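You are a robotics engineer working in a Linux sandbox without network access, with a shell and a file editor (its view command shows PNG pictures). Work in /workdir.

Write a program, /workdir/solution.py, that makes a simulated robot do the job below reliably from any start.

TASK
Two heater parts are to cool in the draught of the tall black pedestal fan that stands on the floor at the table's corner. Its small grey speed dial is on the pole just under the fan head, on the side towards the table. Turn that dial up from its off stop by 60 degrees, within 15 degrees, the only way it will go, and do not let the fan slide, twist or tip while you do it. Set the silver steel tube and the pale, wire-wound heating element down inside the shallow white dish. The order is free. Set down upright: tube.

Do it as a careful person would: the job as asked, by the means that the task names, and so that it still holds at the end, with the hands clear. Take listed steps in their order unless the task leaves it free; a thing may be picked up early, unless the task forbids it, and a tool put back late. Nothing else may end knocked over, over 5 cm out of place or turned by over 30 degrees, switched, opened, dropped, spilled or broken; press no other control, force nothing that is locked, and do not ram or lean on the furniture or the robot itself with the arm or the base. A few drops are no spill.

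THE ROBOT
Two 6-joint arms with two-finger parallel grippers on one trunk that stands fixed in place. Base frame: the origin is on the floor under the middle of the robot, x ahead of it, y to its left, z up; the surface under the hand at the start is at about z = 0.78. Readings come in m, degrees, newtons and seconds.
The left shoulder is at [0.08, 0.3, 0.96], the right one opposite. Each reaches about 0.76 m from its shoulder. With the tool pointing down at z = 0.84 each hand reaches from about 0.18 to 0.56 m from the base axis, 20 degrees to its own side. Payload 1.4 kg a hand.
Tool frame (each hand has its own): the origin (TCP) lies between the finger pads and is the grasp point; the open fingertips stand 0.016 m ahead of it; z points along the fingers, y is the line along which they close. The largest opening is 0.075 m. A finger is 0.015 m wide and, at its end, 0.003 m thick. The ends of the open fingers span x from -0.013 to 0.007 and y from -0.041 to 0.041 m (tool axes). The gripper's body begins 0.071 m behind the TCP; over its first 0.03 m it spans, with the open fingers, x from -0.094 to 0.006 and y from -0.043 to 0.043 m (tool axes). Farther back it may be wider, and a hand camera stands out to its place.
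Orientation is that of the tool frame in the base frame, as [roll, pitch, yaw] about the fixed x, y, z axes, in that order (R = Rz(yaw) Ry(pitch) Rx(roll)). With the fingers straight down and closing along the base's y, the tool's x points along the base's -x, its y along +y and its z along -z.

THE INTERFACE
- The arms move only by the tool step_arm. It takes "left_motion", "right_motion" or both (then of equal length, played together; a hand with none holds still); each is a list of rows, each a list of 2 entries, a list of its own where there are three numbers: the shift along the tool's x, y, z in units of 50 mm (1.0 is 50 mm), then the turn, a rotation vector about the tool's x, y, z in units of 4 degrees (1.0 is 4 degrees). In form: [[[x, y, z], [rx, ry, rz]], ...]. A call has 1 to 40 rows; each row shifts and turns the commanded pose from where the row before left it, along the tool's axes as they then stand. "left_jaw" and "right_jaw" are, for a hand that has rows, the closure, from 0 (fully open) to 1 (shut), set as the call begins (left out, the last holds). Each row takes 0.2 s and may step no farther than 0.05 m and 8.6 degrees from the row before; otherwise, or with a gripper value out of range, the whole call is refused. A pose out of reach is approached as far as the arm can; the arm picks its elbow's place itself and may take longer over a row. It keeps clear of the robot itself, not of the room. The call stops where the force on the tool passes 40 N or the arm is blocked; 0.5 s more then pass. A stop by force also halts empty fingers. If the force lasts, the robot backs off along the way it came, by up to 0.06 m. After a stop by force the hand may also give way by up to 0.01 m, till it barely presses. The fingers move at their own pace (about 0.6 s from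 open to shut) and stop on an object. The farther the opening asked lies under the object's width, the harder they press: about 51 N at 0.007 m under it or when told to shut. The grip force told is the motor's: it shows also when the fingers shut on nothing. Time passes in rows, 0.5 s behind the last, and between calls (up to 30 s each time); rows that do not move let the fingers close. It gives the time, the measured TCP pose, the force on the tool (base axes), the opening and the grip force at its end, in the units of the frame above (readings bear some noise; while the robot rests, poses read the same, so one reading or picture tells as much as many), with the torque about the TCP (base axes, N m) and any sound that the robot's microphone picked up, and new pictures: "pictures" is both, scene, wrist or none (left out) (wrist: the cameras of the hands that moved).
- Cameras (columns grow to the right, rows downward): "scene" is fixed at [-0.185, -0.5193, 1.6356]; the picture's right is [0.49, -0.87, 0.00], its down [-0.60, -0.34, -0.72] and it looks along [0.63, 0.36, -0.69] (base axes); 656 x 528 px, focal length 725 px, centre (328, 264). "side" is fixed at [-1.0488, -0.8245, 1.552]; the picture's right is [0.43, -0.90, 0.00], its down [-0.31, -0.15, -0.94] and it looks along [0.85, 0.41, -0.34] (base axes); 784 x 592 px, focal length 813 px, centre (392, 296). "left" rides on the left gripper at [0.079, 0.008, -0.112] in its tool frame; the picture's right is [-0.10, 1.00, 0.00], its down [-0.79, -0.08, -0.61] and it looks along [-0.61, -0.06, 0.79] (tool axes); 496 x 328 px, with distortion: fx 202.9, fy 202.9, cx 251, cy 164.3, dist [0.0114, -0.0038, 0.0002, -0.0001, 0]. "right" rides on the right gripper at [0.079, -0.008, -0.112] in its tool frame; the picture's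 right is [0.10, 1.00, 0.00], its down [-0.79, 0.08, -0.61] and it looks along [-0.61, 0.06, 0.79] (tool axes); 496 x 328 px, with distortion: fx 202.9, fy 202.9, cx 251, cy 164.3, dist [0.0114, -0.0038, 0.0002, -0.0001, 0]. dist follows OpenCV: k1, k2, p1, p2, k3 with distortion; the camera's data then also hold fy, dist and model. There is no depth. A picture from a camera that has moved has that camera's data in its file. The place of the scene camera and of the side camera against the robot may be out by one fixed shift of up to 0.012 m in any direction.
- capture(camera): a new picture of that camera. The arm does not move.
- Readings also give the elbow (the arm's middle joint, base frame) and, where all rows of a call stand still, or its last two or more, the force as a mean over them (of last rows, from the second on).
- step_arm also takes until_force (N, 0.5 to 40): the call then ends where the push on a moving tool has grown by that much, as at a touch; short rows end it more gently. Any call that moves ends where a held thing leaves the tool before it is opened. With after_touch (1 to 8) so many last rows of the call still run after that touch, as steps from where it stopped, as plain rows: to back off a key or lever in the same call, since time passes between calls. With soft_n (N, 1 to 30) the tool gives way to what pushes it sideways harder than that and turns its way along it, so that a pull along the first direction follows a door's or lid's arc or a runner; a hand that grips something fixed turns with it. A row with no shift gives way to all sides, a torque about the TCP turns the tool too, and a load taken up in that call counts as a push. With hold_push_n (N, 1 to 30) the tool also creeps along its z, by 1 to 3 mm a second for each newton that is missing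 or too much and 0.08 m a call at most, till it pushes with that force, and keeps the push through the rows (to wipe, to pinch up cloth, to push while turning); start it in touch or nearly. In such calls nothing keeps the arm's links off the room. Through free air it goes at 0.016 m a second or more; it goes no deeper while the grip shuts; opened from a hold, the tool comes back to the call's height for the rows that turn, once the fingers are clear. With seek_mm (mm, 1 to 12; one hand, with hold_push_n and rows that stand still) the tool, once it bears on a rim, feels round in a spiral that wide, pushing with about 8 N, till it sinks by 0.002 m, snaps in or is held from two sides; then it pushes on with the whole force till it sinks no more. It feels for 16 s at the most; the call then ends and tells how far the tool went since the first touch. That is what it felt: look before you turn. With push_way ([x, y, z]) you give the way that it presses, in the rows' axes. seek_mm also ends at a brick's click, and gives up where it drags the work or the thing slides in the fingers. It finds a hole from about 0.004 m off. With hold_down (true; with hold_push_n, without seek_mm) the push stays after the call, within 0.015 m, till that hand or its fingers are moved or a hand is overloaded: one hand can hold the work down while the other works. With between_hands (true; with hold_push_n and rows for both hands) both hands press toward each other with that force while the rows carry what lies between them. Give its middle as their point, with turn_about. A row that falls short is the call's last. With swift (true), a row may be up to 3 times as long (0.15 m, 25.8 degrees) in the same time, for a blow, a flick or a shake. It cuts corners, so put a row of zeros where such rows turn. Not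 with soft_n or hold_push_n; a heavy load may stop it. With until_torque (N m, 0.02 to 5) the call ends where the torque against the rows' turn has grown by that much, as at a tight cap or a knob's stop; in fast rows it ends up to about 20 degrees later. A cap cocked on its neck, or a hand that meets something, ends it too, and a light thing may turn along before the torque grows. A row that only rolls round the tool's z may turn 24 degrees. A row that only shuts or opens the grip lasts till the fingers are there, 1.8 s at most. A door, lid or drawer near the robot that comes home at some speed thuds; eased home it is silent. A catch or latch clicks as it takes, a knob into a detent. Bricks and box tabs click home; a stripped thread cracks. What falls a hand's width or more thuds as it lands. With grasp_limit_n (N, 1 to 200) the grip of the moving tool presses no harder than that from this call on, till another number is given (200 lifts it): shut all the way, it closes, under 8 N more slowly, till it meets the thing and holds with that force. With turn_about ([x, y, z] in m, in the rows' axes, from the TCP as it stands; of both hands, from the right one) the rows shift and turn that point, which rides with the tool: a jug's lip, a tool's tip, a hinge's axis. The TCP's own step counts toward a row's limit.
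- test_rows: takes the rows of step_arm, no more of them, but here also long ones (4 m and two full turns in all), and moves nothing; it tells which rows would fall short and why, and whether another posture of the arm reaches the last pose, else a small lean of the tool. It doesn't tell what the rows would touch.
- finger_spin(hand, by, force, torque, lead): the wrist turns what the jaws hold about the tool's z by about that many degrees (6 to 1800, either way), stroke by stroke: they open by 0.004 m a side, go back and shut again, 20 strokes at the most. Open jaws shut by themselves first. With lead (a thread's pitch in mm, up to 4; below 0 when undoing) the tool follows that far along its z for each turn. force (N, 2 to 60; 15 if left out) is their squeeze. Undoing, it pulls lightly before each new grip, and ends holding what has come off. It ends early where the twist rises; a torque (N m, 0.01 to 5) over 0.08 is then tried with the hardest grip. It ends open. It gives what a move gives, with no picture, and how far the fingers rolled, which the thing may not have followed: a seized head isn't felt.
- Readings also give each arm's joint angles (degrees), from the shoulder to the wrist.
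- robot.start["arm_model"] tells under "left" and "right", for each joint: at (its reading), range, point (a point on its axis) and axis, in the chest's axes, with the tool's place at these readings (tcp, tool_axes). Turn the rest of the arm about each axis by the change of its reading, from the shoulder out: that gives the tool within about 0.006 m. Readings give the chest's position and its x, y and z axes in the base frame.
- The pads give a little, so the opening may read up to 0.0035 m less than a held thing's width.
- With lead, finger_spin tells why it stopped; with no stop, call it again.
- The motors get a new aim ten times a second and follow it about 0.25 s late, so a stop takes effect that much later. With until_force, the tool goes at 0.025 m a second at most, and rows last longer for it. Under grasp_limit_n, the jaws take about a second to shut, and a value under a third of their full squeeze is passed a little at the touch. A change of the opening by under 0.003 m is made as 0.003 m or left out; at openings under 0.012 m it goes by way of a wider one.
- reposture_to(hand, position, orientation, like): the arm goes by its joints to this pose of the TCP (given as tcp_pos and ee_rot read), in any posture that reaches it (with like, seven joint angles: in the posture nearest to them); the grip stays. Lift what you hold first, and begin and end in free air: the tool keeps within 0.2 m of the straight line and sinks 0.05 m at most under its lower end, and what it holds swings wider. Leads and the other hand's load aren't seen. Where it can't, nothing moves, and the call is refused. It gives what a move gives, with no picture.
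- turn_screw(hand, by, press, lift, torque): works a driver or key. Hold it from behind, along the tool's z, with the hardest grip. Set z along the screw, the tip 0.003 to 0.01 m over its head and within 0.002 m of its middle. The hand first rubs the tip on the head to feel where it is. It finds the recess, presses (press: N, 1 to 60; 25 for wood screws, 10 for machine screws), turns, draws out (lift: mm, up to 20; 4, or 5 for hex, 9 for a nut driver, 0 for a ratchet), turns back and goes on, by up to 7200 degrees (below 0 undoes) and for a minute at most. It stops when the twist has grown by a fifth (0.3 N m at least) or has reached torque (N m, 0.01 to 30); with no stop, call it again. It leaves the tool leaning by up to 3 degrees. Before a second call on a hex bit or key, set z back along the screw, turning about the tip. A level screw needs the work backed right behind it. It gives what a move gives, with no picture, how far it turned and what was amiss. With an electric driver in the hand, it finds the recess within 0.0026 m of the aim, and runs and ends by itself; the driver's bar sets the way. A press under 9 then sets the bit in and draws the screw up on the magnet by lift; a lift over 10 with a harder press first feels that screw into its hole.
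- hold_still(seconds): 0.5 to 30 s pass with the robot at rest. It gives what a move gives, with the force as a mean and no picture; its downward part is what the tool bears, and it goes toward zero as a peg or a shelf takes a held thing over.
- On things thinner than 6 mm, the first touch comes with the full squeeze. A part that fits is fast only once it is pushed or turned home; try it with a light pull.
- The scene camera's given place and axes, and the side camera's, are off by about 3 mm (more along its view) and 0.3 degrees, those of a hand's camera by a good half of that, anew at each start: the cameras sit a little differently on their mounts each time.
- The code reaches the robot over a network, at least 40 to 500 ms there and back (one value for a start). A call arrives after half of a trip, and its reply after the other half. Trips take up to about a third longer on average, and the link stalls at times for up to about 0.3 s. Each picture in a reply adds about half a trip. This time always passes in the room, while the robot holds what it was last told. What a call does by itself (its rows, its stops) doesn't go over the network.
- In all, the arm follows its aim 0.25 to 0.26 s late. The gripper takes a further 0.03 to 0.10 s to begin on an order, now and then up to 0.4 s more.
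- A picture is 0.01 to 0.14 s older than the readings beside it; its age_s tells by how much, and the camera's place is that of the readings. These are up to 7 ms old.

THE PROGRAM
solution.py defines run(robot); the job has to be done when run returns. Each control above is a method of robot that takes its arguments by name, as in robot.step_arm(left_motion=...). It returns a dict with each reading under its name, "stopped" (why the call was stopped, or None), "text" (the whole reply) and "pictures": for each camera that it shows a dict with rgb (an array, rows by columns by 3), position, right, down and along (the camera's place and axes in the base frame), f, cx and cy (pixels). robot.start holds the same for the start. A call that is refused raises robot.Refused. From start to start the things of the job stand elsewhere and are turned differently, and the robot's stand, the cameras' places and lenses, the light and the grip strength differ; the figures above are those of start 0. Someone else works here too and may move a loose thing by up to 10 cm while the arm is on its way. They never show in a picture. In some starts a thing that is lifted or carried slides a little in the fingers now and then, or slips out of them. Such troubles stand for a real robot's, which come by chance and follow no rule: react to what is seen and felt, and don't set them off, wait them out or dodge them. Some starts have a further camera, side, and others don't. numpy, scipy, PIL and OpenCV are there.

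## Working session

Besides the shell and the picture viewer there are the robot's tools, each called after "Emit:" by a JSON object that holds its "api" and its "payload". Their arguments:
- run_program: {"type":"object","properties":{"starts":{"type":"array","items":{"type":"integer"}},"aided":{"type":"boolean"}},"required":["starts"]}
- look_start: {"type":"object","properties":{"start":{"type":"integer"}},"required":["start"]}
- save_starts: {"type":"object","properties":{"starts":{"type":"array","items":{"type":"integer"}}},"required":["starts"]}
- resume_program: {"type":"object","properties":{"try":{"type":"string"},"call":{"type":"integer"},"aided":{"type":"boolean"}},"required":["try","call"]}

Start 0 reads:
t: 0.0
left_tcp_pos: [0.3989, 0.303, 0.8864]
left_ee_rot: [179.6, 0.6, 180.0]
left_contact_force: [-0.1, 0.4, 0.8]
left_ft_torque: [0.01, 0.01, -0.02]
left_width: 0.0749
left_finger_force: 0.1
left_joint angles: [-0.3, 26.5, 0.0, 93.2, 59.8, 90.4, -0.3]
left_elbow: [0.1981, 0.301, 1.1961]
right_tcp_pos: [0.3977, -0.3032, 0.8846]
right_ee_rot: [-179.8, 0.2, 180.0]
right_contact_force: [-0.9, -0.2, -0.4]
right_ft_torque: [-0.03, 0.04, 0.04]
right_width: 0.0749
right_finger_force: 0.1
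right_joint angles: [-0.4, 26.7, 0.0, 93.4, 59.7, 90.2, -0.4]
right_elbow: [0.199, -0.3009, 1.1961]
chest position: [-0.0003, -0.0, 0.9601]
chest axes: [[1.0, 0.0, 0.0], [0.0, 1.0, 0.0], [0.0, 0.0, 1.0]]
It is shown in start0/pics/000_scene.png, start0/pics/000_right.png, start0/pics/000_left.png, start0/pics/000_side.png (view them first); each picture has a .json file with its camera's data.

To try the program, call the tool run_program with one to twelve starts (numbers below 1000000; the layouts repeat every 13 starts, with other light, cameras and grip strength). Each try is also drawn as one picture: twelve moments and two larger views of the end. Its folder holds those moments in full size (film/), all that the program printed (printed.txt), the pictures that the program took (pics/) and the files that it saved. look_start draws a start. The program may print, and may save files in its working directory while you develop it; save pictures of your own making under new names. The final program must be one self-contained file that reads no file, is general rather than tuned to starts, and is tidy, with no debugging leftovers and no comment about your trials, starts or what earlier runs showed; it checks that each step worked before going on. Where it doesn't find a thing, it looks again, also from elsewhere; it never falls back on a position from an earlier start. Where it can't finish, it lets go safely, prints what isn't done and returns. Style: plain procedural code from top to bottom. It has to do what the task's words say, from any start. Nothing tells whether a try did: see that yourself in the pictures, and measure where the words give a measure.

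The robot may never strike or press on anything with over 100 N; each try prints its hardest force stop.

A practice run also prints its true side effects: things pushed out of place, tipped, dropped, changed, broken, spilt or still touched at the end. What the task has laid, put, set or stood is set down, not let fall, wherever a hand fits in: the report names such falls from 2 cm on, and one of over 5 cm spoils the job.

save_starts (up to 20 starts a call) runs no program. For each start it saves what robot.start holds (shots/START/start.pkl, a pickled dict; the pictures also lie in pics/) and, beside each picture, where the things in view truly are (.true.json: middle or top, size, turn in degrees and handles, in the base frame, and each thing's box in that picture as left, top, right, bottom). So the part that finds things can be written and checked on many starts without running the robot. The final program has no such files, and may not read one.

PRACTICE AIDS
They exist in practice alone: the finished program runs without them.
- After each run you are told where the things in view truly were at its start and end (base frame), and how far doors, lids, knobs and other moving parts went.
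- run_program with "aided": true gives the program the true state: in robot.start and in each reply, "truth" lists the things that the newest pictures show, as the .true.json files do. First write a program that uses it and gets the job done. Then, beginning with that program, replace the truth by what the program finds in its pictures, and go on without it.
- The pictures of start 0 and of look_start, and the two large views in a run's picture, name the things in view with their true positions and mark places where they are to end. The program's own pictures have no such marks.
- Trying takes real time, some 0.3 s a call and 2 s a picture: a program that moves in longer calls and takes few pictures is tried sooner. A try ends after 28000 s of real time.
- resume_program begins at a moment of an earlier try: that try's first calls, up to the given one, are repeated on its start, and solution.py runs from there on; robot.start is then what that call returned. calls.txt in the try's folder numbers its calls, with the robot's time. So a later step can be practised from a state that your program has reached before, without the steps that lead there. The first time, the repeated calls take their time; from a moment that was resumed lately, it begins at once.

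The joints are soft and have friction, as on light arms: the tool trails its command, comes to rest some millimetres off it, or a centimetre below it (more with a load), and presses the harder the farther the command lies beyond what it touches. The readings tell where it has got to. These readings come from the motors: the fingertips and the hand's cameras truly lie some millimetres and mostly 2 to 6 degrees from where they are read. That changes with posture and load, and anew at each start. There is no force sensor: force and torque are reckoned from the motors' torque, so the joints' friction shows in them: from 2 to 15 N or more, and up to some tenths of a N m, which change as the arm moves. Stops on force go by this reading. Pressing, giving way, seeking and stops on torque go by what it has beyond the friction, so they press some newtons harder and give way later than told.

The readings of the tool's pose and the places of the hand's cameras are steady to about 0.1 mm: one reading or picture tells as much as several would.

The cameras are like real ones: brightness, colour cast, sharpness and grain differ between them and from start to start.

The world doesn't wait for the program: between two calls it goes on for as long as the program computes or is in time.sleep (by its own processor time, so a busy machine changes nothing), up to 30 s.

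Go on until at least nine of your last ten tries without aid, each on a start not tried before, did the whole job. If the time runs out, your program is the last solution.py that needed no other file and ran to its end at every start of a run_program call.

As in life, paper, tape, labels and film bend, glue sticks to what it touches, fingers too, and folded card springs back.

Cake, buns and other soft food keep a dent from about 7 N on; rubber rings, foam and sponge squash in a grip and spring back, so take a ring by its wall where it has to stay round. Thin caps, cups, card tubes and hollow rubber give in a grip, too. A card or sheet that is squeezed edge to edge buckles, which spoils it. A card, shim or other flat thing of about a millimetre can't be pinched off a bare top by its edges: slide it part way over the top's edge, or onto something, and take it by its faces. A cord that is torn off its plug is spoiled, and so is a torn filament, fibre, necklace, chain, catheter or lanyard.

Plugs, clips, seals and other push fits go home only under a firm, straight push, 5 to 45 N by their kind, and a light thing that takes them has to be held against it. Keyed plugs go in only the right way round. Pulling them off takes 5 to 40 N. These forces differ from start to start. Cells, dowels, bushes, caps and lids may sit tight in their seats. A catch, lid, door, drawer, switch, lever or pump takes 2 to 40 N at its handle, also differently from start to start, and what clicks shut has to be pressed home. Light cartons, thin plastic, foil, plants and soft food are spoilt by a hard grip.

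```bash
cd /workdir; ls -laR . | head -50; cat start0/pics/*.json; nproc; free -g; python3 -c "import numpy, scipy, cv2, PIL; print(numpy.__version__, scipy.__version__, cv2.__version__, PIL.__version__)"; pip list 2>/dev/null | head -60
```

```text
.:
total 16
drwxr-xr-x  4 agent agent 4096 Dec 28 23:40 .
drwxr-xr-x 22 root  root  4096 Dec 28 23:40 ..
drwxr-xr-x  2 agent agent 4096 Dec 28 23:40 pics
drwxr-xr-x  3 agent agent 4096 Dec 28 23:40 start0

./pics:
total 8
drwxr-xr-x 2 agent agent 4096 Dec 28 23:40 .
drwxr-xr-x 4 agent agent 4096 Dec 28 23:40 ..

./start0:
total 12
drwxr-xr-x 3 agent agent 4096 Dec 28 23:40 .
drwxr-xr-x 4 agent agent 4096 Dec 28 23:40 ..
drwxr-xr-x 2 agent agent 4096 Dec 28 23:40 pics

./start0/pics:
total 1496
drwxr-xr-x 2 agent agent   4096 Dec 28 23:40 .
drwxr-xr-x 3 agent agent   4096 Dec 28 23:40 ..
-rw-r--r-- 1 agent agent    278 Jan  1  1970 000_left.json
-rw-r--r-- 1 agent agent 195951 Jan  1  1970 000_left.png
-rw-r--r-- 1 agent agent    279 Jan  1  1970 000_right.json
-rw-r--r-- 1 agent agent 233902 Jan  1  1970 000_right.png
-rw-r--r-- 1 agent agent    199 Jan  1  1970 000_scene.json
-rw-r--r-- 1 agent agent 394478 Jan  1  1970 000_scene.png
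-rw-r--r-- 1 agent agent    199 Jan  1  1970 000_side.json
-rw-r--r-- 1 agent agent 675540 Jan  1  1970 000_side.png
{"position": [0.3205, 0.3095, 0.9979], "right": [0.0971, 0.9953, 0.0094], "down": [0.7809, -0.0821, 0.6194], "along": [0.6172, -0.0529, -0.7851], "f": 202.9, "cx": 251.0, "cy": 164.3, "fy": 202.9, "dist": [0.0114, -0.0038, 0.0002, -0.0001, 0], "model": "radial", "age_s": 0.106}{"position": [0.3181, -0.3104, 0.9968], "right": [-0.0978, 0.9952, -0.0037], "down": [0.7846, 0.0794, 0.6148], "along": [0.6122, 0.0571, -0.7887], "f": 202.9, "cx": 251.0, "cy": 164.3, "fy": 202.9, "dist": [0.0114, -0.0038, 0.0002, -0.0001, 0], "model": "radial", "age_s": 0.084}{"position": [-0.185, -0.5193, 1.6356], "right": [0.4928, -0.8701, 0.0], "down": [-0.6034, -0.3417, -0.7205], "along": [0.6269, 0.3551, -0.6934], "f": 725.3, "cx": 328.0, "cy": 264.0, "age_s": 0.085}{"position": [-1.0488, -0.8245, 1.552], "right": [0.4342, -0.9008, 0.0], "down": [-0.3085, -0.1487, -0.9395], "along": [0.8464, 0.4079, -0.3425], "f": 813.3, "cx": 392.0, "cy": 296.0, "age_s": 0.084}2
               total        used        free      shared  buff/cache   available
Mem:               3           0           3           0           0           3
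Swap:              0           0           0
2.3.5 1.16.1 4.12.0 12.3.0
```

View /workdir/start0/pics/000_scene.png

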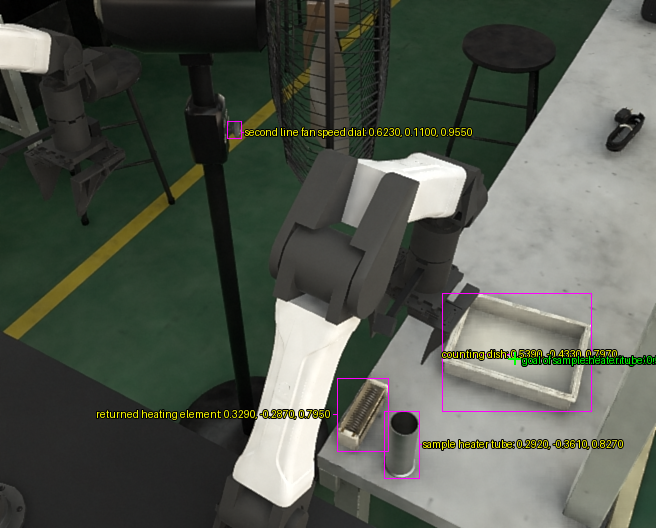

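View /workdir/start0/pics/000_side.png

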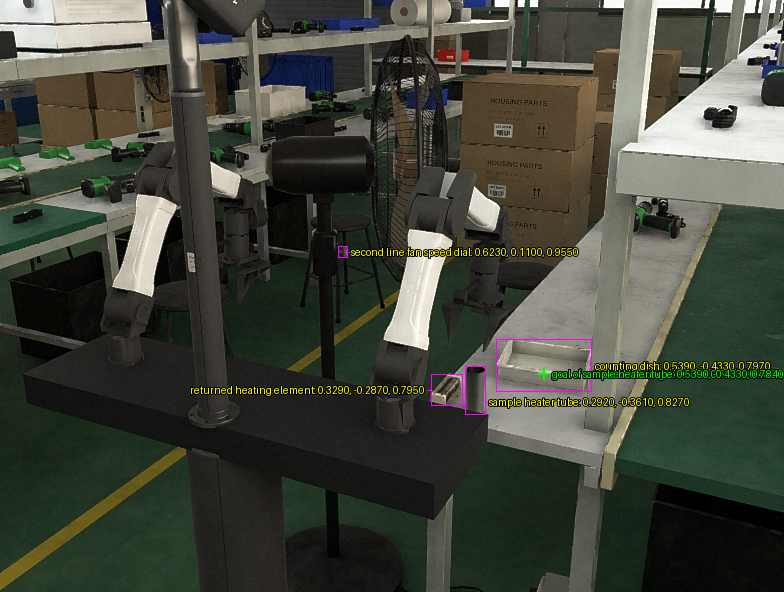

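View /workdir/start0/pics/000_left.png

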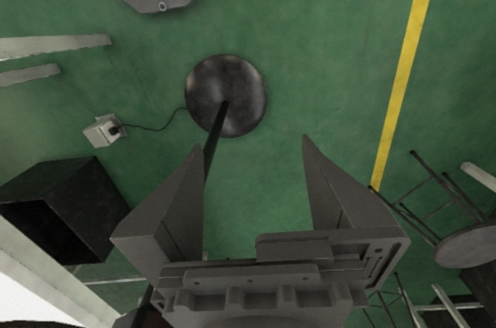

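View /workdir/start0/pics/000_right.png

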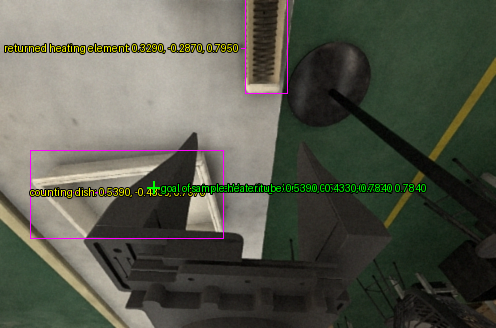

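Emit:
{"api": "save_starts", "payload": {"starts": [0,1,2,3,4,5,6,7,8,9,10,11,12,13,14,15,16,17,18,19]}}

```text
shots/0: start.pkl, pics/000_scene.true.json, pics/000_right.true.json, pics/000_left.true.json, pics/000_side.true.json
shots/1: start.pkl, pics/000_scene.true.json, pics/000_right.true.json, pics/000_left.true.json, pics/000_side.true.json
shots/2: start.pkl, pics/000_scene.true.json, pics/000_right.true.json, pics/000_left.true.json, pics/000_side.true.json
shots/3: start.pkl, pics/000_scene.true.json, pics/000_right.true.json, pics/000_left.true.json, pics/000_side.true.json
shots/4: start.pkl, pics/000_scene.true.json, pics/000_right.true.json, pics/000_left.true.json, pics/000_side.true.json
shots/5: start.pkl, pics/000_scene.true.json, pics/000_right.true.json, pics/000_left.true.json, pics/000_side.true.json
shots/6: start.pkl, pics/000_scene.true.json, pics/000_right.true.json, pics/000_left.true.json, pics/000_side.true.json
shots/7: start.pkl, pics/000_scene.true.json, pics/000_right.true.json, pics/000_left.true.json, pics/000_side.true.json
shots/8: start.pkl, pics/000_scene.true.json, pics/000_right.true.json, pics/000_left.true.json, pics/000_side.true.json
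shots/9: start.pkl, pics/000_scene.true.json, pics/000_right.true.json, pics/000_left.true.json, pics/000_side.true.json
shots/10: start.pkl, pics/000_scene.true.json, pics/000_right.true.json, pics/000_left.true.json, pics/000_side.true.json
shots/11: start.pkl, pics/000_scene.true.json, pics/000_right.true.json, pics/000_left.true.json, pics/000_side.true.json
shots/12: start.pkl, pics/000_scene.true.json, pics/000_right.true.json, pics/000_left.true.json, pics/000_side.true.json
shots/13: start.pkl, pics/000_scene.true.json, pics/000_right.true.json, pics/000_left.true.json, pics/000_side.true.json
shots/14: start.pkl, pics/000_scene.true.json, pics/000_right.true.json, pics/000_left.true.json, pics/000_side.true.json
shots/15: start.pkl, pics/000_scene.true.json, pics/000_right.true.json, pics/000_left.true.json, pics/000_side.true.json
shots/16: start.pkl, pics/000_scene.true.json, pics/000_right.true.json, pics/000_left.true.json, pics/000_side.true.json
shots/17: start.pkl, pics/000_scene.true.json, pics/000_right.true.json, pics/000_left.true.json, pics/000_side.true.json
shots/18: start.pkl, pics/000_scene.true.json, pics/000_right.true.json, pics/000_left.true.json, pics/000_side.true.json
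shots/19: start.pkl, pics/000_scene.true.json, pics/000_right.true.json, pics/000_left.true.json, pics/000_side.true.json
```

```bash
cd /workdir; ls shots/0 shots/0/pics; for f in shots/0/pics/*.true.json; do echo $f; cat $f; echo; done; python3 -c "
import pickle
d=pickle.load(open('shots/0/start.pkl','rb'))
for k,v in d.items():
    if k=='pictures':
        for c,p in v.items(): print(c,{a:(b if a!='rgb' else b.shape) for a,b in p.items()})
    else: print(k,':',v)
"
```

```text
shots/0:
pics
start.pkl

shots/0/pics:
000_left.json
000_left.png
000_left.true.json
000_right.json
000_right.png
000_right.true.json
000_scene.json
000_scene.png
000_scene.true.json
000_side.json
000_side.png
000_side.true.json
shots/0/pics/000_left.true.json
{"time_s": 0.0, "things": [{"name": "second line fan speed dial", "centre": [0.623, 0.11, 0.955], "handles": [[0.625, 0.107, 0.955]], "moves": "turns", "axis": [-0.5, 0.87, 0.0], "pivot": [0.616, 0.123, 0.955], "now": 0.0, "shut_open": [0.0, 180.0]}, {"name": "returned heating element", "centre": [0.329, -0.287, 0.795], "size": [0.1, 0.031, 0.031], "yaw": 2.0, "tilt": 0, "foot_top_z": [0.78, 0.811]}, {"name": "counting dish", "top": [0.539, -0.433, 0.784], "size": [0.168, 0.128], "yaw": 97.0}, {"name": "sample heater tube", "centre": [0.292, -0.361, 0.827], "size": [0.039, 0.037, 0.095], "yaw": 96.0, "tilt": 0, "foot_top_z": [0.78, 0.875]}, {"name": "counting dish", "centre": [0.539, -0.433, 0.797], "size": [0.18, 0.14, 0.035], "yaw": 97.0, "tilt": 0, "foot_top_z": [0.78, 0.815]}]}
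shots/0/pics/000_right.true.json
{"time_s": 0.0, "things": [{"name": "second line fan speed dial", "centre": [0.623, 0.11, 0.955], "handles": [[0.625, 0.107, 0.955]], "moves": "turns", "axis": [-0.5, 0.87, 0.0], "pivot": [0.616, 0.123, 0.955], "now": 0.0, "shut_open": [0.0, 180.0]}, {"name": "returned heating element", "centre": [0.329, -0.287, 0.795], "size": [0.1, 0.031, 0.031], "yaw": 2.0, "tilt": 0, "foot_top_z": [0.78, 0.811], "box": [245, -1, 287, 93]}, {"name": "counting dish", "top": [0.539, -0.433, 0.784], "size": [0.168, 0.128], "yaw": 97.0}, {"name": "sample heater tube", "centre": [0.292, -0.361, 0.827], "size": [0.039, 0.037, 0.095], "yaw": 96.0, "tilt": 0, "foot_top_z": [0.78, 0.875]}, {"name": "counting dish", "centre": [0.539, -0.433, 0.797], "size": [0.18, 0.14, 0.035], "yaw": 97.0, "tilt": 0, "foot_top_z": [0.78, 0.815], "box": [30, 150, 223, 238]}]}
shots/0/pics/000_scene.true.json
{"time_s": 0.0, "things": [{"name": "second line fan speed dial", "centre": [0.623, 0.11, 0.955], "handles": [[0.625, 0.107, 0.955]], "moves": "turns", "axis": [-0.5, 0.87, 0.0], "pivot": [0.616, 0.123, 0.955], "now": 0.0, "shut_open": [0.0, 180.0], "box": [227, 121, 241, 138]}, {"name": "returned heating element", "centre": [0.329, -0.287, 0.795], "size": [0.1, 0.031, 0.031], "yaw": 2.0, "tilt": 0, "foot_top_z": [0.78, 0.811], "box": [337, 378, 388, 451]}, {"name": "counting dish", "top": [0.539, -0.433, 0.784], "size": [0.168, 0.128], "yaw": 97.0}, {"name": "sample heater tube", "centre": [0.292, -0.361, 0.827], "size": [0.039, 0.037, 0.095], "yaw": 96.0, "tilt": 0, "foot_top_z": [0.78, 0.875], "box": [384, 411, 419, 478]}, {"name": "counting dish", "centre": [0.539, -0.433, 0.797], "size": [0.18, 0.14, 0.035], "yaw": 97.0, "tilt": 0, "foot_top_z": [0.78, 0.815], "box": [442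, 293, 591, 411]}]}
shots/0/pics/000_side.true.json
{"time_s": 0.0, "things": [{"name": "second line fan speed dial", "centre": [0.623, 0.11, 0.955], "handles": [[0.625, 0.107, 0.955]], "moves": "turns", "axis": [-0.5, 0.87, 0.0], "pivot": [0.616, 0.123, 0.955], "now": 0.0, "shut_open": [0.0, 180.0], "box": [338, 246, 347, 257]}, {"name": "returned heating element", "centre": [0.329, -0.287, 0.795], "size": [0.1, 0.031, 0.031], "yaw": 2.0, "tilt": 0, "foot_top_z": [0.78, 0.811], "box": [431, 374, 462, 405]}, {"name": "counting dish", "top": [0.539, -0.433, 0.784], "size": [0.168, 0.128], "yaw": 97.0}, {"name": "sample heater tube", "centre": [0.292, -0.361, 0.827], "size": [0.039, 0.037, 0.095], "yaw": 96.0, "tilt": 0, "foot_top_z": [0.78, 0.875], "box": [465, 366, 485, 414]}, {"name": "counting dish", "centre": [0.539, -0.433, 0.797], "size": [0.18, 0.14, 0.035], "yaw": 97.0, "tilt": 0, "foot_top_z": [0.78, 0.815], "box": [496, 339, 591, 391]}]}
stopped : None
text : t: 0.0
left_tcp_pos: [0.3989, 0.303, 0.8864]
left_ee_rot: [179.6, 0.6, 180.0]
left_contact_force: [-0.1, 0.4, 0.8]
left_ft_torque: [0.01, 0.01, -0.02]
left_width: 0.0749
left_finger_force: 0.1
left_joint angles: [-0.3, 26.5, 0.0, 93.2, 59.8, 90.4, -0.3]
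left_elbow: [0.1981, 0.301, 1.1961]
right_tcp_pos: [0.3977, -0.3032, 0.8846]
right_ee_rot: [-179.8, 0.2, 180.0]
right_contact_force: [-0.9, -0.2, -0.4]
right_ft_torque: [-0.03, 0.04, 0.04]
right_width: 0.0749
right_finger_force: 0.1
right_joint angles: [-0.4, 26.7, 0.0, 93.4, 59.7, 90.2, -0.4]
right_elbow: [0.199, -0.3009, 1.1961]
chest position: [-0.0003, -0.0, 0.9601]
chest axes: [[1.0, 0.0, 0.0], [0.0, 1.0, 0.0], [0.0, 0.0, 1.0]]
t : 0.0
left_tcp_pos : [0.3989, 0.303, 0.8864]
left_ee_rot : [179.6, 0.6, 180.0]
left_contact_force : [-0.1, 0.4, 0.8]
left_ft_torque : [0.01, 0.01, -0.02]
left_width : 0.0749
left_finger_force : 0.1
left_joint angles : [-0.3, 26.5, 0.0, 93.2, 59.8, 90.4, -0.3]
left_elbow : [0.1981, 0.301, 1.1961]
right_tcp_pos : [0.3977, -0.3032, 0.8846]
right_ee_rot : [-179.8, 0.2, 180.0]
right_contact_force : [-0.9, -0.2, -0.4]
right_ft_torque : [-0.03, 0.04, 0.04]
right_width : 0.0749
right_finger_force : 0.1
right_joint angles : [-0.4, 26.7, 0.0, 93.4, 59.7, 90.2, -0.4]
right_elbow : [0.199, -0.3009, 1.1961]
chest position : [-0.0003, -0.0, 0.9601]
chest axes : [[1.0, 0.0, 0.0], [0.0, 1.0, 0.0], [0.0, 0.0, 1.0]]
scene {'position': array([-0.185 , -0.5193,  1.6356]), 'right': array([ 0.4928, -0.8701,  0.    ]), 'down': array([-0.6034, -0.3417, -0.7205]), 'along': array([ 0.6269,  0.3551, -0.6934]), 'f': 725.3, 'cx': 328.0, 'cy': 264.0, 'age_s': 0.085, 'rgb': (528, 656, 3)}
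right {'position': array([ 0.3181, -0.3104,  0.9968]), 'right': array([-0.0978,  0.9952, -0.0037]), 'down': array([0.7846, 0.0794, 0.6148]), 'along': array([ 0.6122,  0.0571, -0.7887]), 'f': 202.9, 'cx': 251.0, 'cy': 164.3, 'fy': 202.9, 'dist': array([ 0.0114, -0.0038,  0.0002, -0.0001,  0.    ]), 'model': 'radial', 'age_s': 0.084, 'rgb': (328, 496, 3)}
left {'position': array([0.3205, 0.3095, 0.9979]), 'right': array([0.0971, 0.9953, 0.0094]), 'down': array([ 0.7809, -0.0821,  0.6194]), 'along': array([ 0.6172, -0.0529, -0.7851]), 'f': 202.9, 'cx': 251.0, 'cy': 164.3, 'fy': 202.9, 'dist': array([ 0.0114, -0.0038,  0.0002, -0.0001,  0.    ]), 'model': 'radial', 'age_s': 0.106, 'rgb': (328, 496, 3)}
side {'position': array([-1.0488, -0.8245,  1.552 ]), 'right': array([ 0.4342, -0.9008,  0.    ]), 'down': array([-0.3085, -0.1487, -0.9395]), 'along': array([ 0.8464,  0.4079, -0.3425]), 'f': 813.3, 'cx': 392.0, 'cy': 296.0, 'age_s': 0.084, 'rgb': (592, 784, 3)}
arm_model : {'left': {'at': [-0.26, 26.5, 0.0, 93.17, 59.76, 90.44, -0.28], 'range': [[-148.0, 173.0], [-88.0, 118.0], [0.0, 0.0], [2.0, 175.0], [-88.0, 88.0], [2.0, 178.0], [-118.0, 118.0]], 'point': [[0.06, 0.3, -0.0409], [0.08, 0.3001, 0.0], [0.08, 0.3001, 0.0], [0.1978, 0.3006, 0.2363], [0.4404, 0.3017, 0.1671], [0.4806, 0.3019, 0.0935], [0.4414, 0.302, 0.0578]], 'axis': [[0.0, 0.0, -1.0], [-0.0045, 1.0, 0.0], [0.0, 0.0, 0.0], [-0.0045, 1.0, 0.0], [-0.0045, 1.0, 0.0], [0.9999, 0.0045, 0.0098], [-0.0098, -0.0077, 0.9999]], 'slides': [False, False, False, False, False, False, False], 'tcp': [0.3987, 0.303, -0.0736], 'tool_axes': [[-1.0, 0.0004, -0.0098], [0.0004, 1.0, 0.0077], [0.0098, 0.0077, -0.9999]]}, 'right': {'at': [-0.4, 26.72, 0.0, 93.36, 59.73, 90.21, -0.36], 'range': [[-148.0, 173.0], [-88.0, 118.0], [0.0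, 0.0], [2.0, 175.0], [-88.0, 88.0], [2.0, 178.0], [-118.0, 118.0]], 'point': [[0.06, -0.3, -0.0409], [0.08, -0.3001, 0.0], [0.08, -0.3001, 0.0], [0.1987, -0.3009, 0.2358], [0.4408, -0.3026, 0.1649], [0.4805, -0.3029, 0.0911], [0.4411, -0.3028, 0.0556]], 'axis': [[0.0, 0.0, 1.0], [0.007, 1.0, 0.0], [0.0, 0.0, 0.0], [0.007, 1.0, 0.0], [0.007, 1.0, 0.0], [-1.0, 0.007, -0.0034], [0.0033, -0.0037, -1.0]], 'slides': [False, False, False, False, False, False, False], 'tcp': [0.3976, -0.3032, -0.0755], 'tool_axes': [[-1.0, 0.0007, -0.0033], [0.0007, 1.0, -0.0037], [0.0033, -0.0037, -1.0]]}}
```

```bash
cd /workdir; cat > summ.py <<'E'
import pickle, json, numpy as np, sys, os
from PIL import Image
ss=[int(a) for a in sys.argv[1:]]
for s in ss:
    d=pickle.load(open(f'shots/{s}/start.pkl','rb'))
    t=json.load(open(f'shots/{s}/pics/000_scene.true.json'))['things']
    sc=d['pictures']['scene']
    print(s,'cams',list(d['pictures']),'scene',sc['position'],sc['along'],sc['f'],sc['rgb'].shape,'R',d['right_tcp_pos'],'L',d['left_tcp_pos'],'chest',d['chest position'], 'wrist f',d['pictures']['right']['f'],d['pictures']['right']['rgb'].shape)
    for x in t:
        if 'top' in x: continue
        print('    ',x['name'][:22].ljust(22),x.get('centre'),x.get('size',''),x.get('yaw',''),x.get('axis',''),x.get('pivot',''),x.get('shut_open',''),x.get('foot_top_z',''),x.get('box'))
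E
python3 summ.py $(seq 0 19)
```

```text
0 cams ['scene', 'right', 'left', 'side'] scene [-0.185  -0.5193  1.6356] [ 0.6269  0.3551 -0.6934] 725.3 (528, 656, 3) R [0.3977, -0.3032, 0.8846] L [0.3989, 0.303, 0.8864] chest [-0.0003, -0.0, 0.9601] wrist f 202.9 (328, 496, 3)
     second line fan speed  [0.623, 0.11, 0.955]   [-0.5, 0.87, 0.0] [0.616, 0.123, 0.955] [0.0, 180.0]  [227, 121, 241, 138]
     returned heating eleme [0.329, -0.287, 0.795] [0.1, 0.031, 0.031] 2.0    [0.78, 0.811] [337, 378, 388, 451]
     sample heater tube     [0.292, -0.361, 0.827] [0.039, 0.037, 0.095] 96.0    [0.78, 0.875] [384, 411, 419, 478]
     counting dish          [0.539, -0.433, 0.797] [0.18, 0.14, 0.035] 97.0    [0.78, 0.815] [442, 293, 591, 411]
1 cams ['scene', 'right', 'left', 'side'] scene [-0.6248 -0.6593  1.6746] [ 0.7634  0.3488 -0.5436] 725.3 (528, 656, 3) R [0.3784, -0.409, 0.8847] L [0.3937, 0.2976, 0.8869] chest [0.0001, -0.0001, 0.96] wrist f 202.9 (328, 496, 3)
     second line fan speed  [0.573, 0.01, 0.955]   [-0.5, 0.87, 0.0] [0.566, 0.023, 0.955] [0.0, 180.0]  [263, 186, 274, 199]
     returned heating eleme [0.319, -0.424, 0.795] [0.1, 0.031, 0.031] 7.0    [0.78, 0.811] [407, 356, 436, 408]
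     sample heater tube     [0.421, -0.545, 0.827] [0.039, 0.037, 0.095] -158.0    [0.78, 0.875] [490, 325, 519, 380]
     counting dish          [0.752, -0.483, 0.797] [0.18, 0.14, 0.035] 166.0    [0.78, 0.815] [460, 233, 560, 303]
2 cams ['scene', 'right', 'left', 'side'] scene [-0.0323 -0.3795  2.2112] [ 0.3145  0.1691 -0.9341] 725.3 (528, 656, 3) R [0.3984, -0.298, 0.8846] L [0.3967, 0.3013, 0.8854] chest [-0.0001, 0.0, 0.9601] wrist f 202.9 (328, 496, 3)
     second line fan speed  [0.573, 0.11, 0.955]   [-0.5, 0.87, 0.0] [0.566, 0.123, 0.955] [0.0, 180.0]  [244, 120, 256, 135]
     returned heating eleme [0.354, -0.353, 0.795] [0.1, 0.031, 0.031] 135.0    [0.78, 0.811] [383, 335, 431, 366]
     sample heater tube     [0.459, -0.402, 0.827] [0.039, 0.037, 0.095] -125.0    [0.78, 0.875] [438, 296, 465, 329]
     counting dish          [0.599, -0.406, 0.797] [0.18, 0.14, 0.035] -97.0    [0.78, 0.815] [432, 208, 539, 313]
3 cams ['scene', 'right', 'left', 'side'] scene [0.1655 0.1086 1.9055] [ 0.2523 -0.2208 -0.9421] 713.9 (528, 656, 3) R [0.3976, -0.2991, 0.8853] L [0.399, 0.2974, 0.8864] chest [-0.0, -0.0001, 0.9599] wrist f 202.9 (328, 496, 3)
     second line fan speed  [0.623, 0.16, 0.955]   [-0.5, 0.87, 0.0] [0.616, 0.173, 0.955] [0.0, 180.0]  [73, 281, 94, 297]
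     returned heating eleme [0.313, -0.29, 0.795] [0.1, 0.031, 0.031] -155.0    [0.78, 0.811] [420, 258, 486, 301]
     sample heater tube     [0.41, -0.373, 0.827] [0.039, 0.037, 0.095] -169.0    [0.78, 0.875] [433, 183, 466, 223]
     counting dish          [0.57, -0.314, 0.797] [0.18, 0.14, 0.035] 52.0    [0.78, 0.815] [301, 122, 405, 209]
4 cams ['scene', 'right', 'left', 'side'] scene [ 0.2301 -0.1672  1.8959] [ 0.2967  0.036  -0.9543] 615.0 (528, 656, 3) R [0.3973, -0.3023, 0.8845] L [0.3937, 0.3003, 0.8883] chest [-0.0001, 0.0001, 0.96] wrist f 202.9 (328, 496, 3)
     second line fan speed  [0.623, 0.06, 0.955]   [-0.5, 0.87, 0.0] [0.616, 0.073, 0.955] [0.0, 180.0]  [208, 182, 225, 199]
     returned heating eleme [0.613, -0.339, 0.795] [0.1, 0.031, 0.031] -10.0    [0.78, 0.811] [426, 227, 457, 280]
     sample heater tube     [0.441, -0.475, 0.827] [0.039, 0.037, 0.095] 76.0    [0.78, 0.875] [497, 337, 535, 368]
     counting dish          [0.672, -0.492, 0.797] [0.18, 0.14, 0.035] -92.0    [0.78, 0.815] [472, 189, 579, 279]
5 cams ['scene', 'right', 'left', 'side'] scene [1.4036 0.6382 2.2367] [-0.4836 -0.398  -0.7796] 725.3 (528, 656, 3) R [0.3949, -0.297, 0.8859] L [0.397, 0.3008, 0.8865] chest [0.0001, -0.0, 0.96] wrist f 202.9 (328, 496, 3)
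     second line fan speed  [0.773, 0.31, 0.955]   [-0.5, 0.87, 0.0] [0.766, 0.323, 0.955] [0.0, 180.0]  [393, 387, 405, 402]
     returned heating eleme [0.595, -0.252, 0.795] [0.1, 0.031, 0.031] 42.0    [0.78, 0.811] [249, 233, 263, 271]
     sample heater tube     [0.451, -0.307, 0.827] [0.039, 0.037, 0.095] -74.0    [0.78, 0.875] [270, 184, 285, 220]
     counting dish          [0.755, -0.187, 0.797] [0.18, 0.14, 0.035] -105.0    [0.78, 0.815] [184, 262, 270, 347]
6 cams ['scene', 'right', 'left', 'side'] scene [-0.6298 -0.4448  1.4311] [ 0.8873 -0.1313 -0.4422] 725.3 (528, 656, 3) R [0.187, -0.6218, 0.8866] L [0.3975, 0.3029, 0.8857] chest [0.0001, 0.0, 0.96] wrist f 202.9 (328, 496, 3)
     second line fan speed  [0.624, -0.469, 0.955]   [0.26, 0.97, 0.0] [0.628, -0.454, 0.955] [0.0, 180.0]  [227, 189, 241, 204]
     returned heating eleme [0.189, -0.627, 0.795] [0.1, 0.031, 0.031] 18.0    [0.78, 0.811] [340, 376, 393, 436]
     sample heater tube     [0.134, -0.554, 0.827] [0.039, 0.037, 0.095] -130.0    [0.78, 0.875] [304, 378, 335, 455]
     counting dish          [0.339, -0.817, 0.797] [0.18, 0.14, 0.035] -134.0    [0.78, 0.815] [389, 295, 535, 386]
7 cams ['scene', 'right', 'left', 'side'] scene [ 0.4995 -0.0851  1.9602] [ 0.1239 -0.0145 -0.9922] 700.1 (528, 656, 3) R [0.3979, -0.2985, 0.8849] L [0.3934, 0.3019, 0.8892] chest [-0.0, 0.0001, 0.9602] wrist f 202.9 (328, 496, 3)
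     second line fan speed  [0.723, 0.16, 0.955]   [-0.5, 0.87, 0.0] [0.716, 0.173, 0.955] [0.0, 180.0]  [131, 223, 147, 233]
     returned heating eleme [0.564, -0.289, 0.795] [0.1, 0.031, 0.031] 65.0    [0.78, 0.811] [409, 285, 474, 321]
     sample heater tube     [0.477, -0.392, 0.827] [0.039, 0.037, 0.095] -32.0    [0.78, 0.875] [512, 336, 536, 360]
     counting dish          [0.752, -0.4, 0.797] [0.18, 0.14, 0.035] 34.0    [0.78, 0.815] [423, 115, 564, 254]
8 cams ['scene', 'right', 'left', 'side'] scene [ 0.345  -0.1428  1.95  ] [ 0.1628  0.0215 -0.9864] 500.4 (528, 656, 3) R [0.3976, -0.2986, 0.8847] L [0.398, 0.3, 0.8856] chest [-0.0002, 0.0, 0.96] wrist f 202.9 (328, 496, 3)
     second line fan speed  [0.673, 0.16, 0.955]   [-0.5, 0.87, 0.0] [0.666, 0.173, 0.955] [0.0, 180.0]  [199, 165, 213, 179]
     returned heating eleme [0.357, -0.251, 0.795] [0.1, 0.031, 0.031] -175.0    [0.78, 0.811] [370, 329, 386, 375]
     sample heater tube     [0.386, -0.435, 0.827] [0.039, 0.037, 0.095] -140.0    [0.78, 0.875] [450, 341, 478, 359]
     counting dish          [0.61, -0.414, 0.797] [0.18, 0.14, 0.035] 179.0    [0.78, 0.815] [428, 208, 497, 296]
9 cams ['scene', 'right', 'left', 'side'] scene [-0.1432 -0.7621  1.9736] [ 0.4636  0.4507 -0.7628] 725.3 (528, 656, 3) R [0.3969, -0.2979, 0.8841] L [0.3972, 0.3, 0.8854] chest [-0.0001, 0.0001, 0.9601] wrist f 202.9 (328, 496, 3)
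     second line fan speed  [0.623, 0.06, 0.955]   [-0.5, 0.87, 0.0] [0.616, 0.073, 0.955] [0.0, 180.0]  [286, 164, 299, 178]
     returned heating eleme [0.436, -0.337, 0.795] [0.1, 0.031, 0.031] 13.0    [0.78, 0.811] [353, 357, 392, 411]
     sample heater tube     [0.472, -0.46, 0.827] [0.039, 0.037, 0.095] 127.0    [0.78, 0.875] [424, 381, 452, 427]
     counting dish          [0.619, -0.423, 0.797] [0.18, 0.14, 0.035] -120.0    [0.78, 0.815] [416, 301, 521, 404]
10 cams ['scene', 'right', 'left', 'side'] scene [ 0.2401 -0.0253  1.9378] [ 0.1817 -0.0493 -0.9821] 725.3 (528, 656, 3) R [0.3968, -0.2969, 0.8842] L [0.3994, 0.2994, 0.8852] chest [-0.0, 0.0, 0.9601] wrist f 202.9 (328, 496, 3)
     second line fan speed  [0.623, 0.16, 0.955]   [-0.5, 0.87, 0.0] [0.616, 0.173, 0.955] [0.0, 180.0]  [117, 164, 138, 184]
     returned heating eleme [0.348, -0.253, 0.795] [0.1, 0.031, 0.031] 82.0    [0.78, 0.811] [413, 286, 480, 315]
     sample heater tube     [0.517, -0.268, 0.827] [0.039, 0.037, 0.095] -56.0    [0.78, 0.875] [411, 173, 443, 214]
     counting dish          [0.553, -0.425, 0.797] [0.18, 0.14, 0.035] 8.0    [0.78, 0.815] [447, 85, 580, 197]
11 cams ['scene', 'right', 'left', 'side'] scene [ 0.402  -0.2101  1.9574] [ 0.0447  0.0136 -0.9989] 583.6 (528, 656, 3) R [0.397, -0.2982, 0.8843] L [0.3983, 0.3005, 0.8854] chest [0.0, 0.0002, 0.96] wrist f 202.9 (328, 496, 3)
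     second line fan speed  [0.623, 0.06, 0.955]   [-0.5, 0.87, 0.0] [0.616, 0.073, 0.955] [0.0, 180.0]  [213, 122, 227, 131]
     returned heating eleme [0.436, -0.466, 0.795] [0.1, 0.031, 0.031] 31.0    [0.78, 0.811] [447, 284, 478, 336]
     sample heater tube     [0.315, -0.493, 0.827] [0.039, 0.037, 0.095] 134.0    [0.78, 0.875] [447, 361, 478, 389]
     counting dish          [0.655, -0.44, 0.797] [0.18, 0.14, 0.035] 7.0    [0.78, 0.815] [437, 147, 527, 252]
12 cams ['scene', 'right', 'left', 'side'] scene [0.2596 0.0793 1.8469] [ 0.3537 -0.0759 -0.9323] 725.3 (528, 656, 3) R [0.3989, -0.2995, 0.8855] L [0.3969, 0.2998, 0.8871] chest [-0.0001, 0.0, 0.9601] wrist f 202.9 (328, 496, 3)
     second line fan speed  [0.773, 0.31, 0.955]   [-0.5, 0.87, 0.0] [0.766, 0.323, 0.955] [0.0, 180.0]  [73, 178, 95, 199]
     returned heating eleme [0.562, -0.087, 0.795] [0.1, 0.031, 0.031] -167.0    [0.78, 0.811] [370, 275, 419, 344]
     sample heater tube     [0.531, -0.153, 0.827] [0.039, 0.037, 0.095] -27.0    [0.78, 0.875] [426, 291, 463, 336]
     counting dish          [0.76, -0.25, 0.797] [0.18, 0.14, 0.035] -99.0    [0.78, 0.815] [400, 127, 529, 221]
13 cams ['scene', 'right', 'left', 'side'] scene [-0.3917 -0.5681  1.93  ] [ 0.6115  0.3055 -0.7299] 725.3 (528, 656, 3) R [0.3974, -0.303, 0.8845] L [0.3988, 0.2974, 0.8861] chest [-0.0002, -0.0, 0.96] wrist f 202.9 (328, 496, 3)
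     second line fan speed  [0.623, 0.11, 0.955]   [-0.5, 0.87, 0.0] [0.616, 0.123, 0.955] [0.0, 180.0]  [259, 154, 270, 167]
     returned heating eleme [0.329, -0.287, 0.795] [0.1, 0.031, 0.031] 2.0    [0.78, 0.811] [359, 352, 394, 406]
     sample heater tube     [0.292, -0.361, 0.827] [0.039, 0.037, 0.095] 96.0    [0.78, 0.875] [394, 376, 420, 424]
     counting dish          [0.539, -0.433, 0.797] [0.18, 0.14, 0.035] 97.0    [0.78, 0.815] [433, 284, 544, 371]
14 cams ['scene', 'right', 'left', 'side'] scene [-0.2055 -0.5497  1.6747] [ 0.6117  0.3258 -0.7208] 683.4 (528, 656, 3) R [0.3781, -0.4089, 0.8848] L [0.3954, 0.3028, 0.8872] chest [0.0, -0.0001, 0.9599] wrist f 202.9 (328, 496, 3)
     second line fan speed  [0.573, 0.01, 0.955]   [-0.5, 0.87, 0.0] [0.566, 0.023, 0.955] [0.0, 180.0]  [242, 143, 255, 160]
     returned heating eleme [0.319, -0.424, 0.795] [0.1, 0.031, 0.031] 7.0    [0.78, 0.811] [396, 385, 436, 457]
     sample heater tube     [0.421, -0.545, 0.827] [0.039, 0.037, 0.095] -158.0    [0.78, 0.875] [502, 359, 543, 419]
     counting dish          [0.752, -0.483, 0.797] [0.18, 0.14, 0.035] 166.0    [0.78, 0.815] [478, 198, 605, 301]
15 cams ['scene', 'right', 'left', 'side'] scene [ 0.0585 -0.4445  2.2228] [ 0.2707  0.1971 -0.9423] 725.3 (528, 656, 3) R [0.3983, -0.2977, 0.8847] L [0.397, 0.2999, 0.8855] chest [-0.0001, -0.0, 0.96] wrist f 202.9 (328, 496, 3)
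     second line fan speed  [0.573, 0.11, 0.955]   [-0.5, 0.87, 0.0] [0.566, 0.123, 0.955] [0.0, 180.0]  [250, 120, 262, 134]
     returned heating eleme [0.354, -0.353, 0.795] [0.1, 0.031, 0.031] 135.0    [0.78, 0.811] [355, 354, 407, 379]
     sample heater tube     [0.459, -0.402, 0.827] [0.039, 0.037, 0.095] -125.0    [0.78, 0.875] [419, 320, 445, 351]
     counting dish          [0.599, -0.406, 0.797] [0.18, 0.14, 0.035] -97.0    [0.78, 0.815] [417, 231, 529, 341]
16 cams ['scene', 'right', 'left', 'side'] scene [0.0918 0.1694 1.874 ] [ 0.3626 -0.3182 -0.8759] 725.3 (528, 656, 3) R [0.3973, -0.3033, 0.8854] L [0.3995, 0.3028, 0.8869] chest [-0.0001, 0.0, 0.9599] wrist f 202.9 (328, 496, 3)
     second line fan speed  [0.623, 0.16, 0.955]   [-0.5, 0.87, 0.0] [0.616, 0.173, 0.955] [0.0, 180.0]  [65, 313, 86, 328]
     returned heating eleme [0.313, -0.29, 0.795] [0.1, 0.031, 0.031] -155.0    [0.78, 0.811] [415, 305, 482, 350]
     sample heater tube     [0.41, -0.373, 0.827] [0.039, 0.037, 0.095] -169.0    [0.78, 0.875] [428, 237, 458, 274]
     counting dish          [0.57, -0.314, 0.797] [0.18, 0.14, 0.035] 52.0    [0.78, 0.815] [296, 176, 409, 259]
17 cams ['scene', 'right', 'left', 'side'] scene [ 0.3185 -0.2116  1.9215] [ 0.1867  0.0589 -0.9807] 601.2 (528, 656, 3) R [0.3971, -0.3024, 0.8846] L [0.3943, 0.2998, 0.889] chest [0.0, 0.0, 0.9599] wrist f 202.9 (328, 496, 3)
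     second line fan speed  [0.623, 0.06, 0.955]   [-0.5, 0.87, 0.0] [0.616, 0.073, 0.955] [0.0, 180.0]  [223, 149, 238, 166]
     returned heating eleme [0.613, -0.339, 0.795] [0.1, 0.031, 0.031] -10.0    [0.78, 0.811] [429, 226, 460, 260]
     sample heater tube     [0.441, -0.475, 0.827] [0.039, 0.037, 0.095] 76.0    [0.78, 0.875] [473, 350, 509, 373]
     counting dish          [0.672, -0.492, 0.797] [0.18, 0.14, 0.035] -92.0    [0.78, 0.815] [469, 194, 587, 300]
18 cams ['scene', 'right', 'left', 'side'] scene [0.2476 0.044  1.7908] [ 0.3878 -0.0145 -0.9216] 708.3 (528, 656, 3) R [0.3971, -0.2992, 0.8857] L [0.3971, 0.3025, 0.8864] chest [-0.0001, -0.0001, 0.9601] wrist f 202.9 (328, 496, 3)
     second line fan speed  [0.773, 0.31, 0.955]   [-0.5, 0.87, 0.0] [0.766, 0.323, 0.955] [0.0, 180.0]  [101, 141, 123, 161]
     returned heating eleme [0.595, -0.252, 0.795] [0.1, 0.031, 0.031] 42.0    [0.78, 0.811] [479, 267, 546, 330]
     sample heater tube     [0.451, -0.307, 0.827] [0.039, 0.037, 0.095] -74.0    [0.78, 0.875] [547, 375, 577, 408]
     counting dish          [0.755, -0.187, 0.797] [0.18, 0.14, 0.035] -105.0    [0.78, 0.815] [390, 148, 524, 259]
19 cams ['scene', 'right', 'left', 'side'] scene [ 1.899  -1.1935  1.4797] [-0.8373  0.4397 -0.325 ] 725.3 (528, 656, 3) R [0.1906, -0.6278, 0.8898] L [0.3978, 0.2981, 0.8855] chest [-0.0002, -0.0, 0.96] wrist f 202.9 (328, 496, 3)
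     second line fan speed  [0.624, -0.469, 0.955]   [0.26, 0.97, 0.0] [0.628, -0.454, 0.955] [0.0, 180.0]  [347, 267, 360, 281]
     returned heating eleme [0.189, -0.627, 0.795] [0.1, 0.031, 0.031] 18.0    [0.78, 0.811] [201, 280, 233, 303]
     sample heater tube     [0.134, -0.554, 0.827] [0.039, 0.037, 0.095] -130.0    [0.78, 0.875] [228, 251, 244, 289]
     counting dish          [0.339, -0.817, 0.797] [0.18, 0.14, 0.035] -134.0    [0.78, 0.815] [107, 303, 211, 348]
```

```bash
cd /workdir; mkdir -p v; cat > mont.py <<'E'
import pickle, numpy as np, sys, cv2
cam=sys.argv[1]; out=sys.argv[2]; ss=[int(a) for a in sys.argv[3:]]
ims=[]
for s in ss:
    d=pickle.load(open(f'shots/{s}/start.pkl','rb'))
    if cam not in d['pictures']: continue
    im=d['pictures'][cam]['rgb'][:,:,::-1].copy()
    cv2.putText(im,str(s),(5,25),0,0.9,(0,255,255),2)
    ims.append(im)
H=max(i.shape[0] for i in ims); W=max(i.shape[1] for i in ims)
n=3
M=np.zeros((H*((len(ims)+n-1)//n),W*n,3),np.uint8)
for k,i in enumerate(ims):
    M[k//n*H:k//n*H+i.shape[0],k%n*W:k%n*W+i.shape[1]]=i
cv2.imwrite(out,M)
E
python3 mont.py scene v/m1.png 0 1 2 3 4 5; python3 mont.py scene v/m2.png 6 7 8 9 10 11;  python3 mont.py scene v/m3.png 12 13 14 15 16 17
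```

```text
(no output)
```

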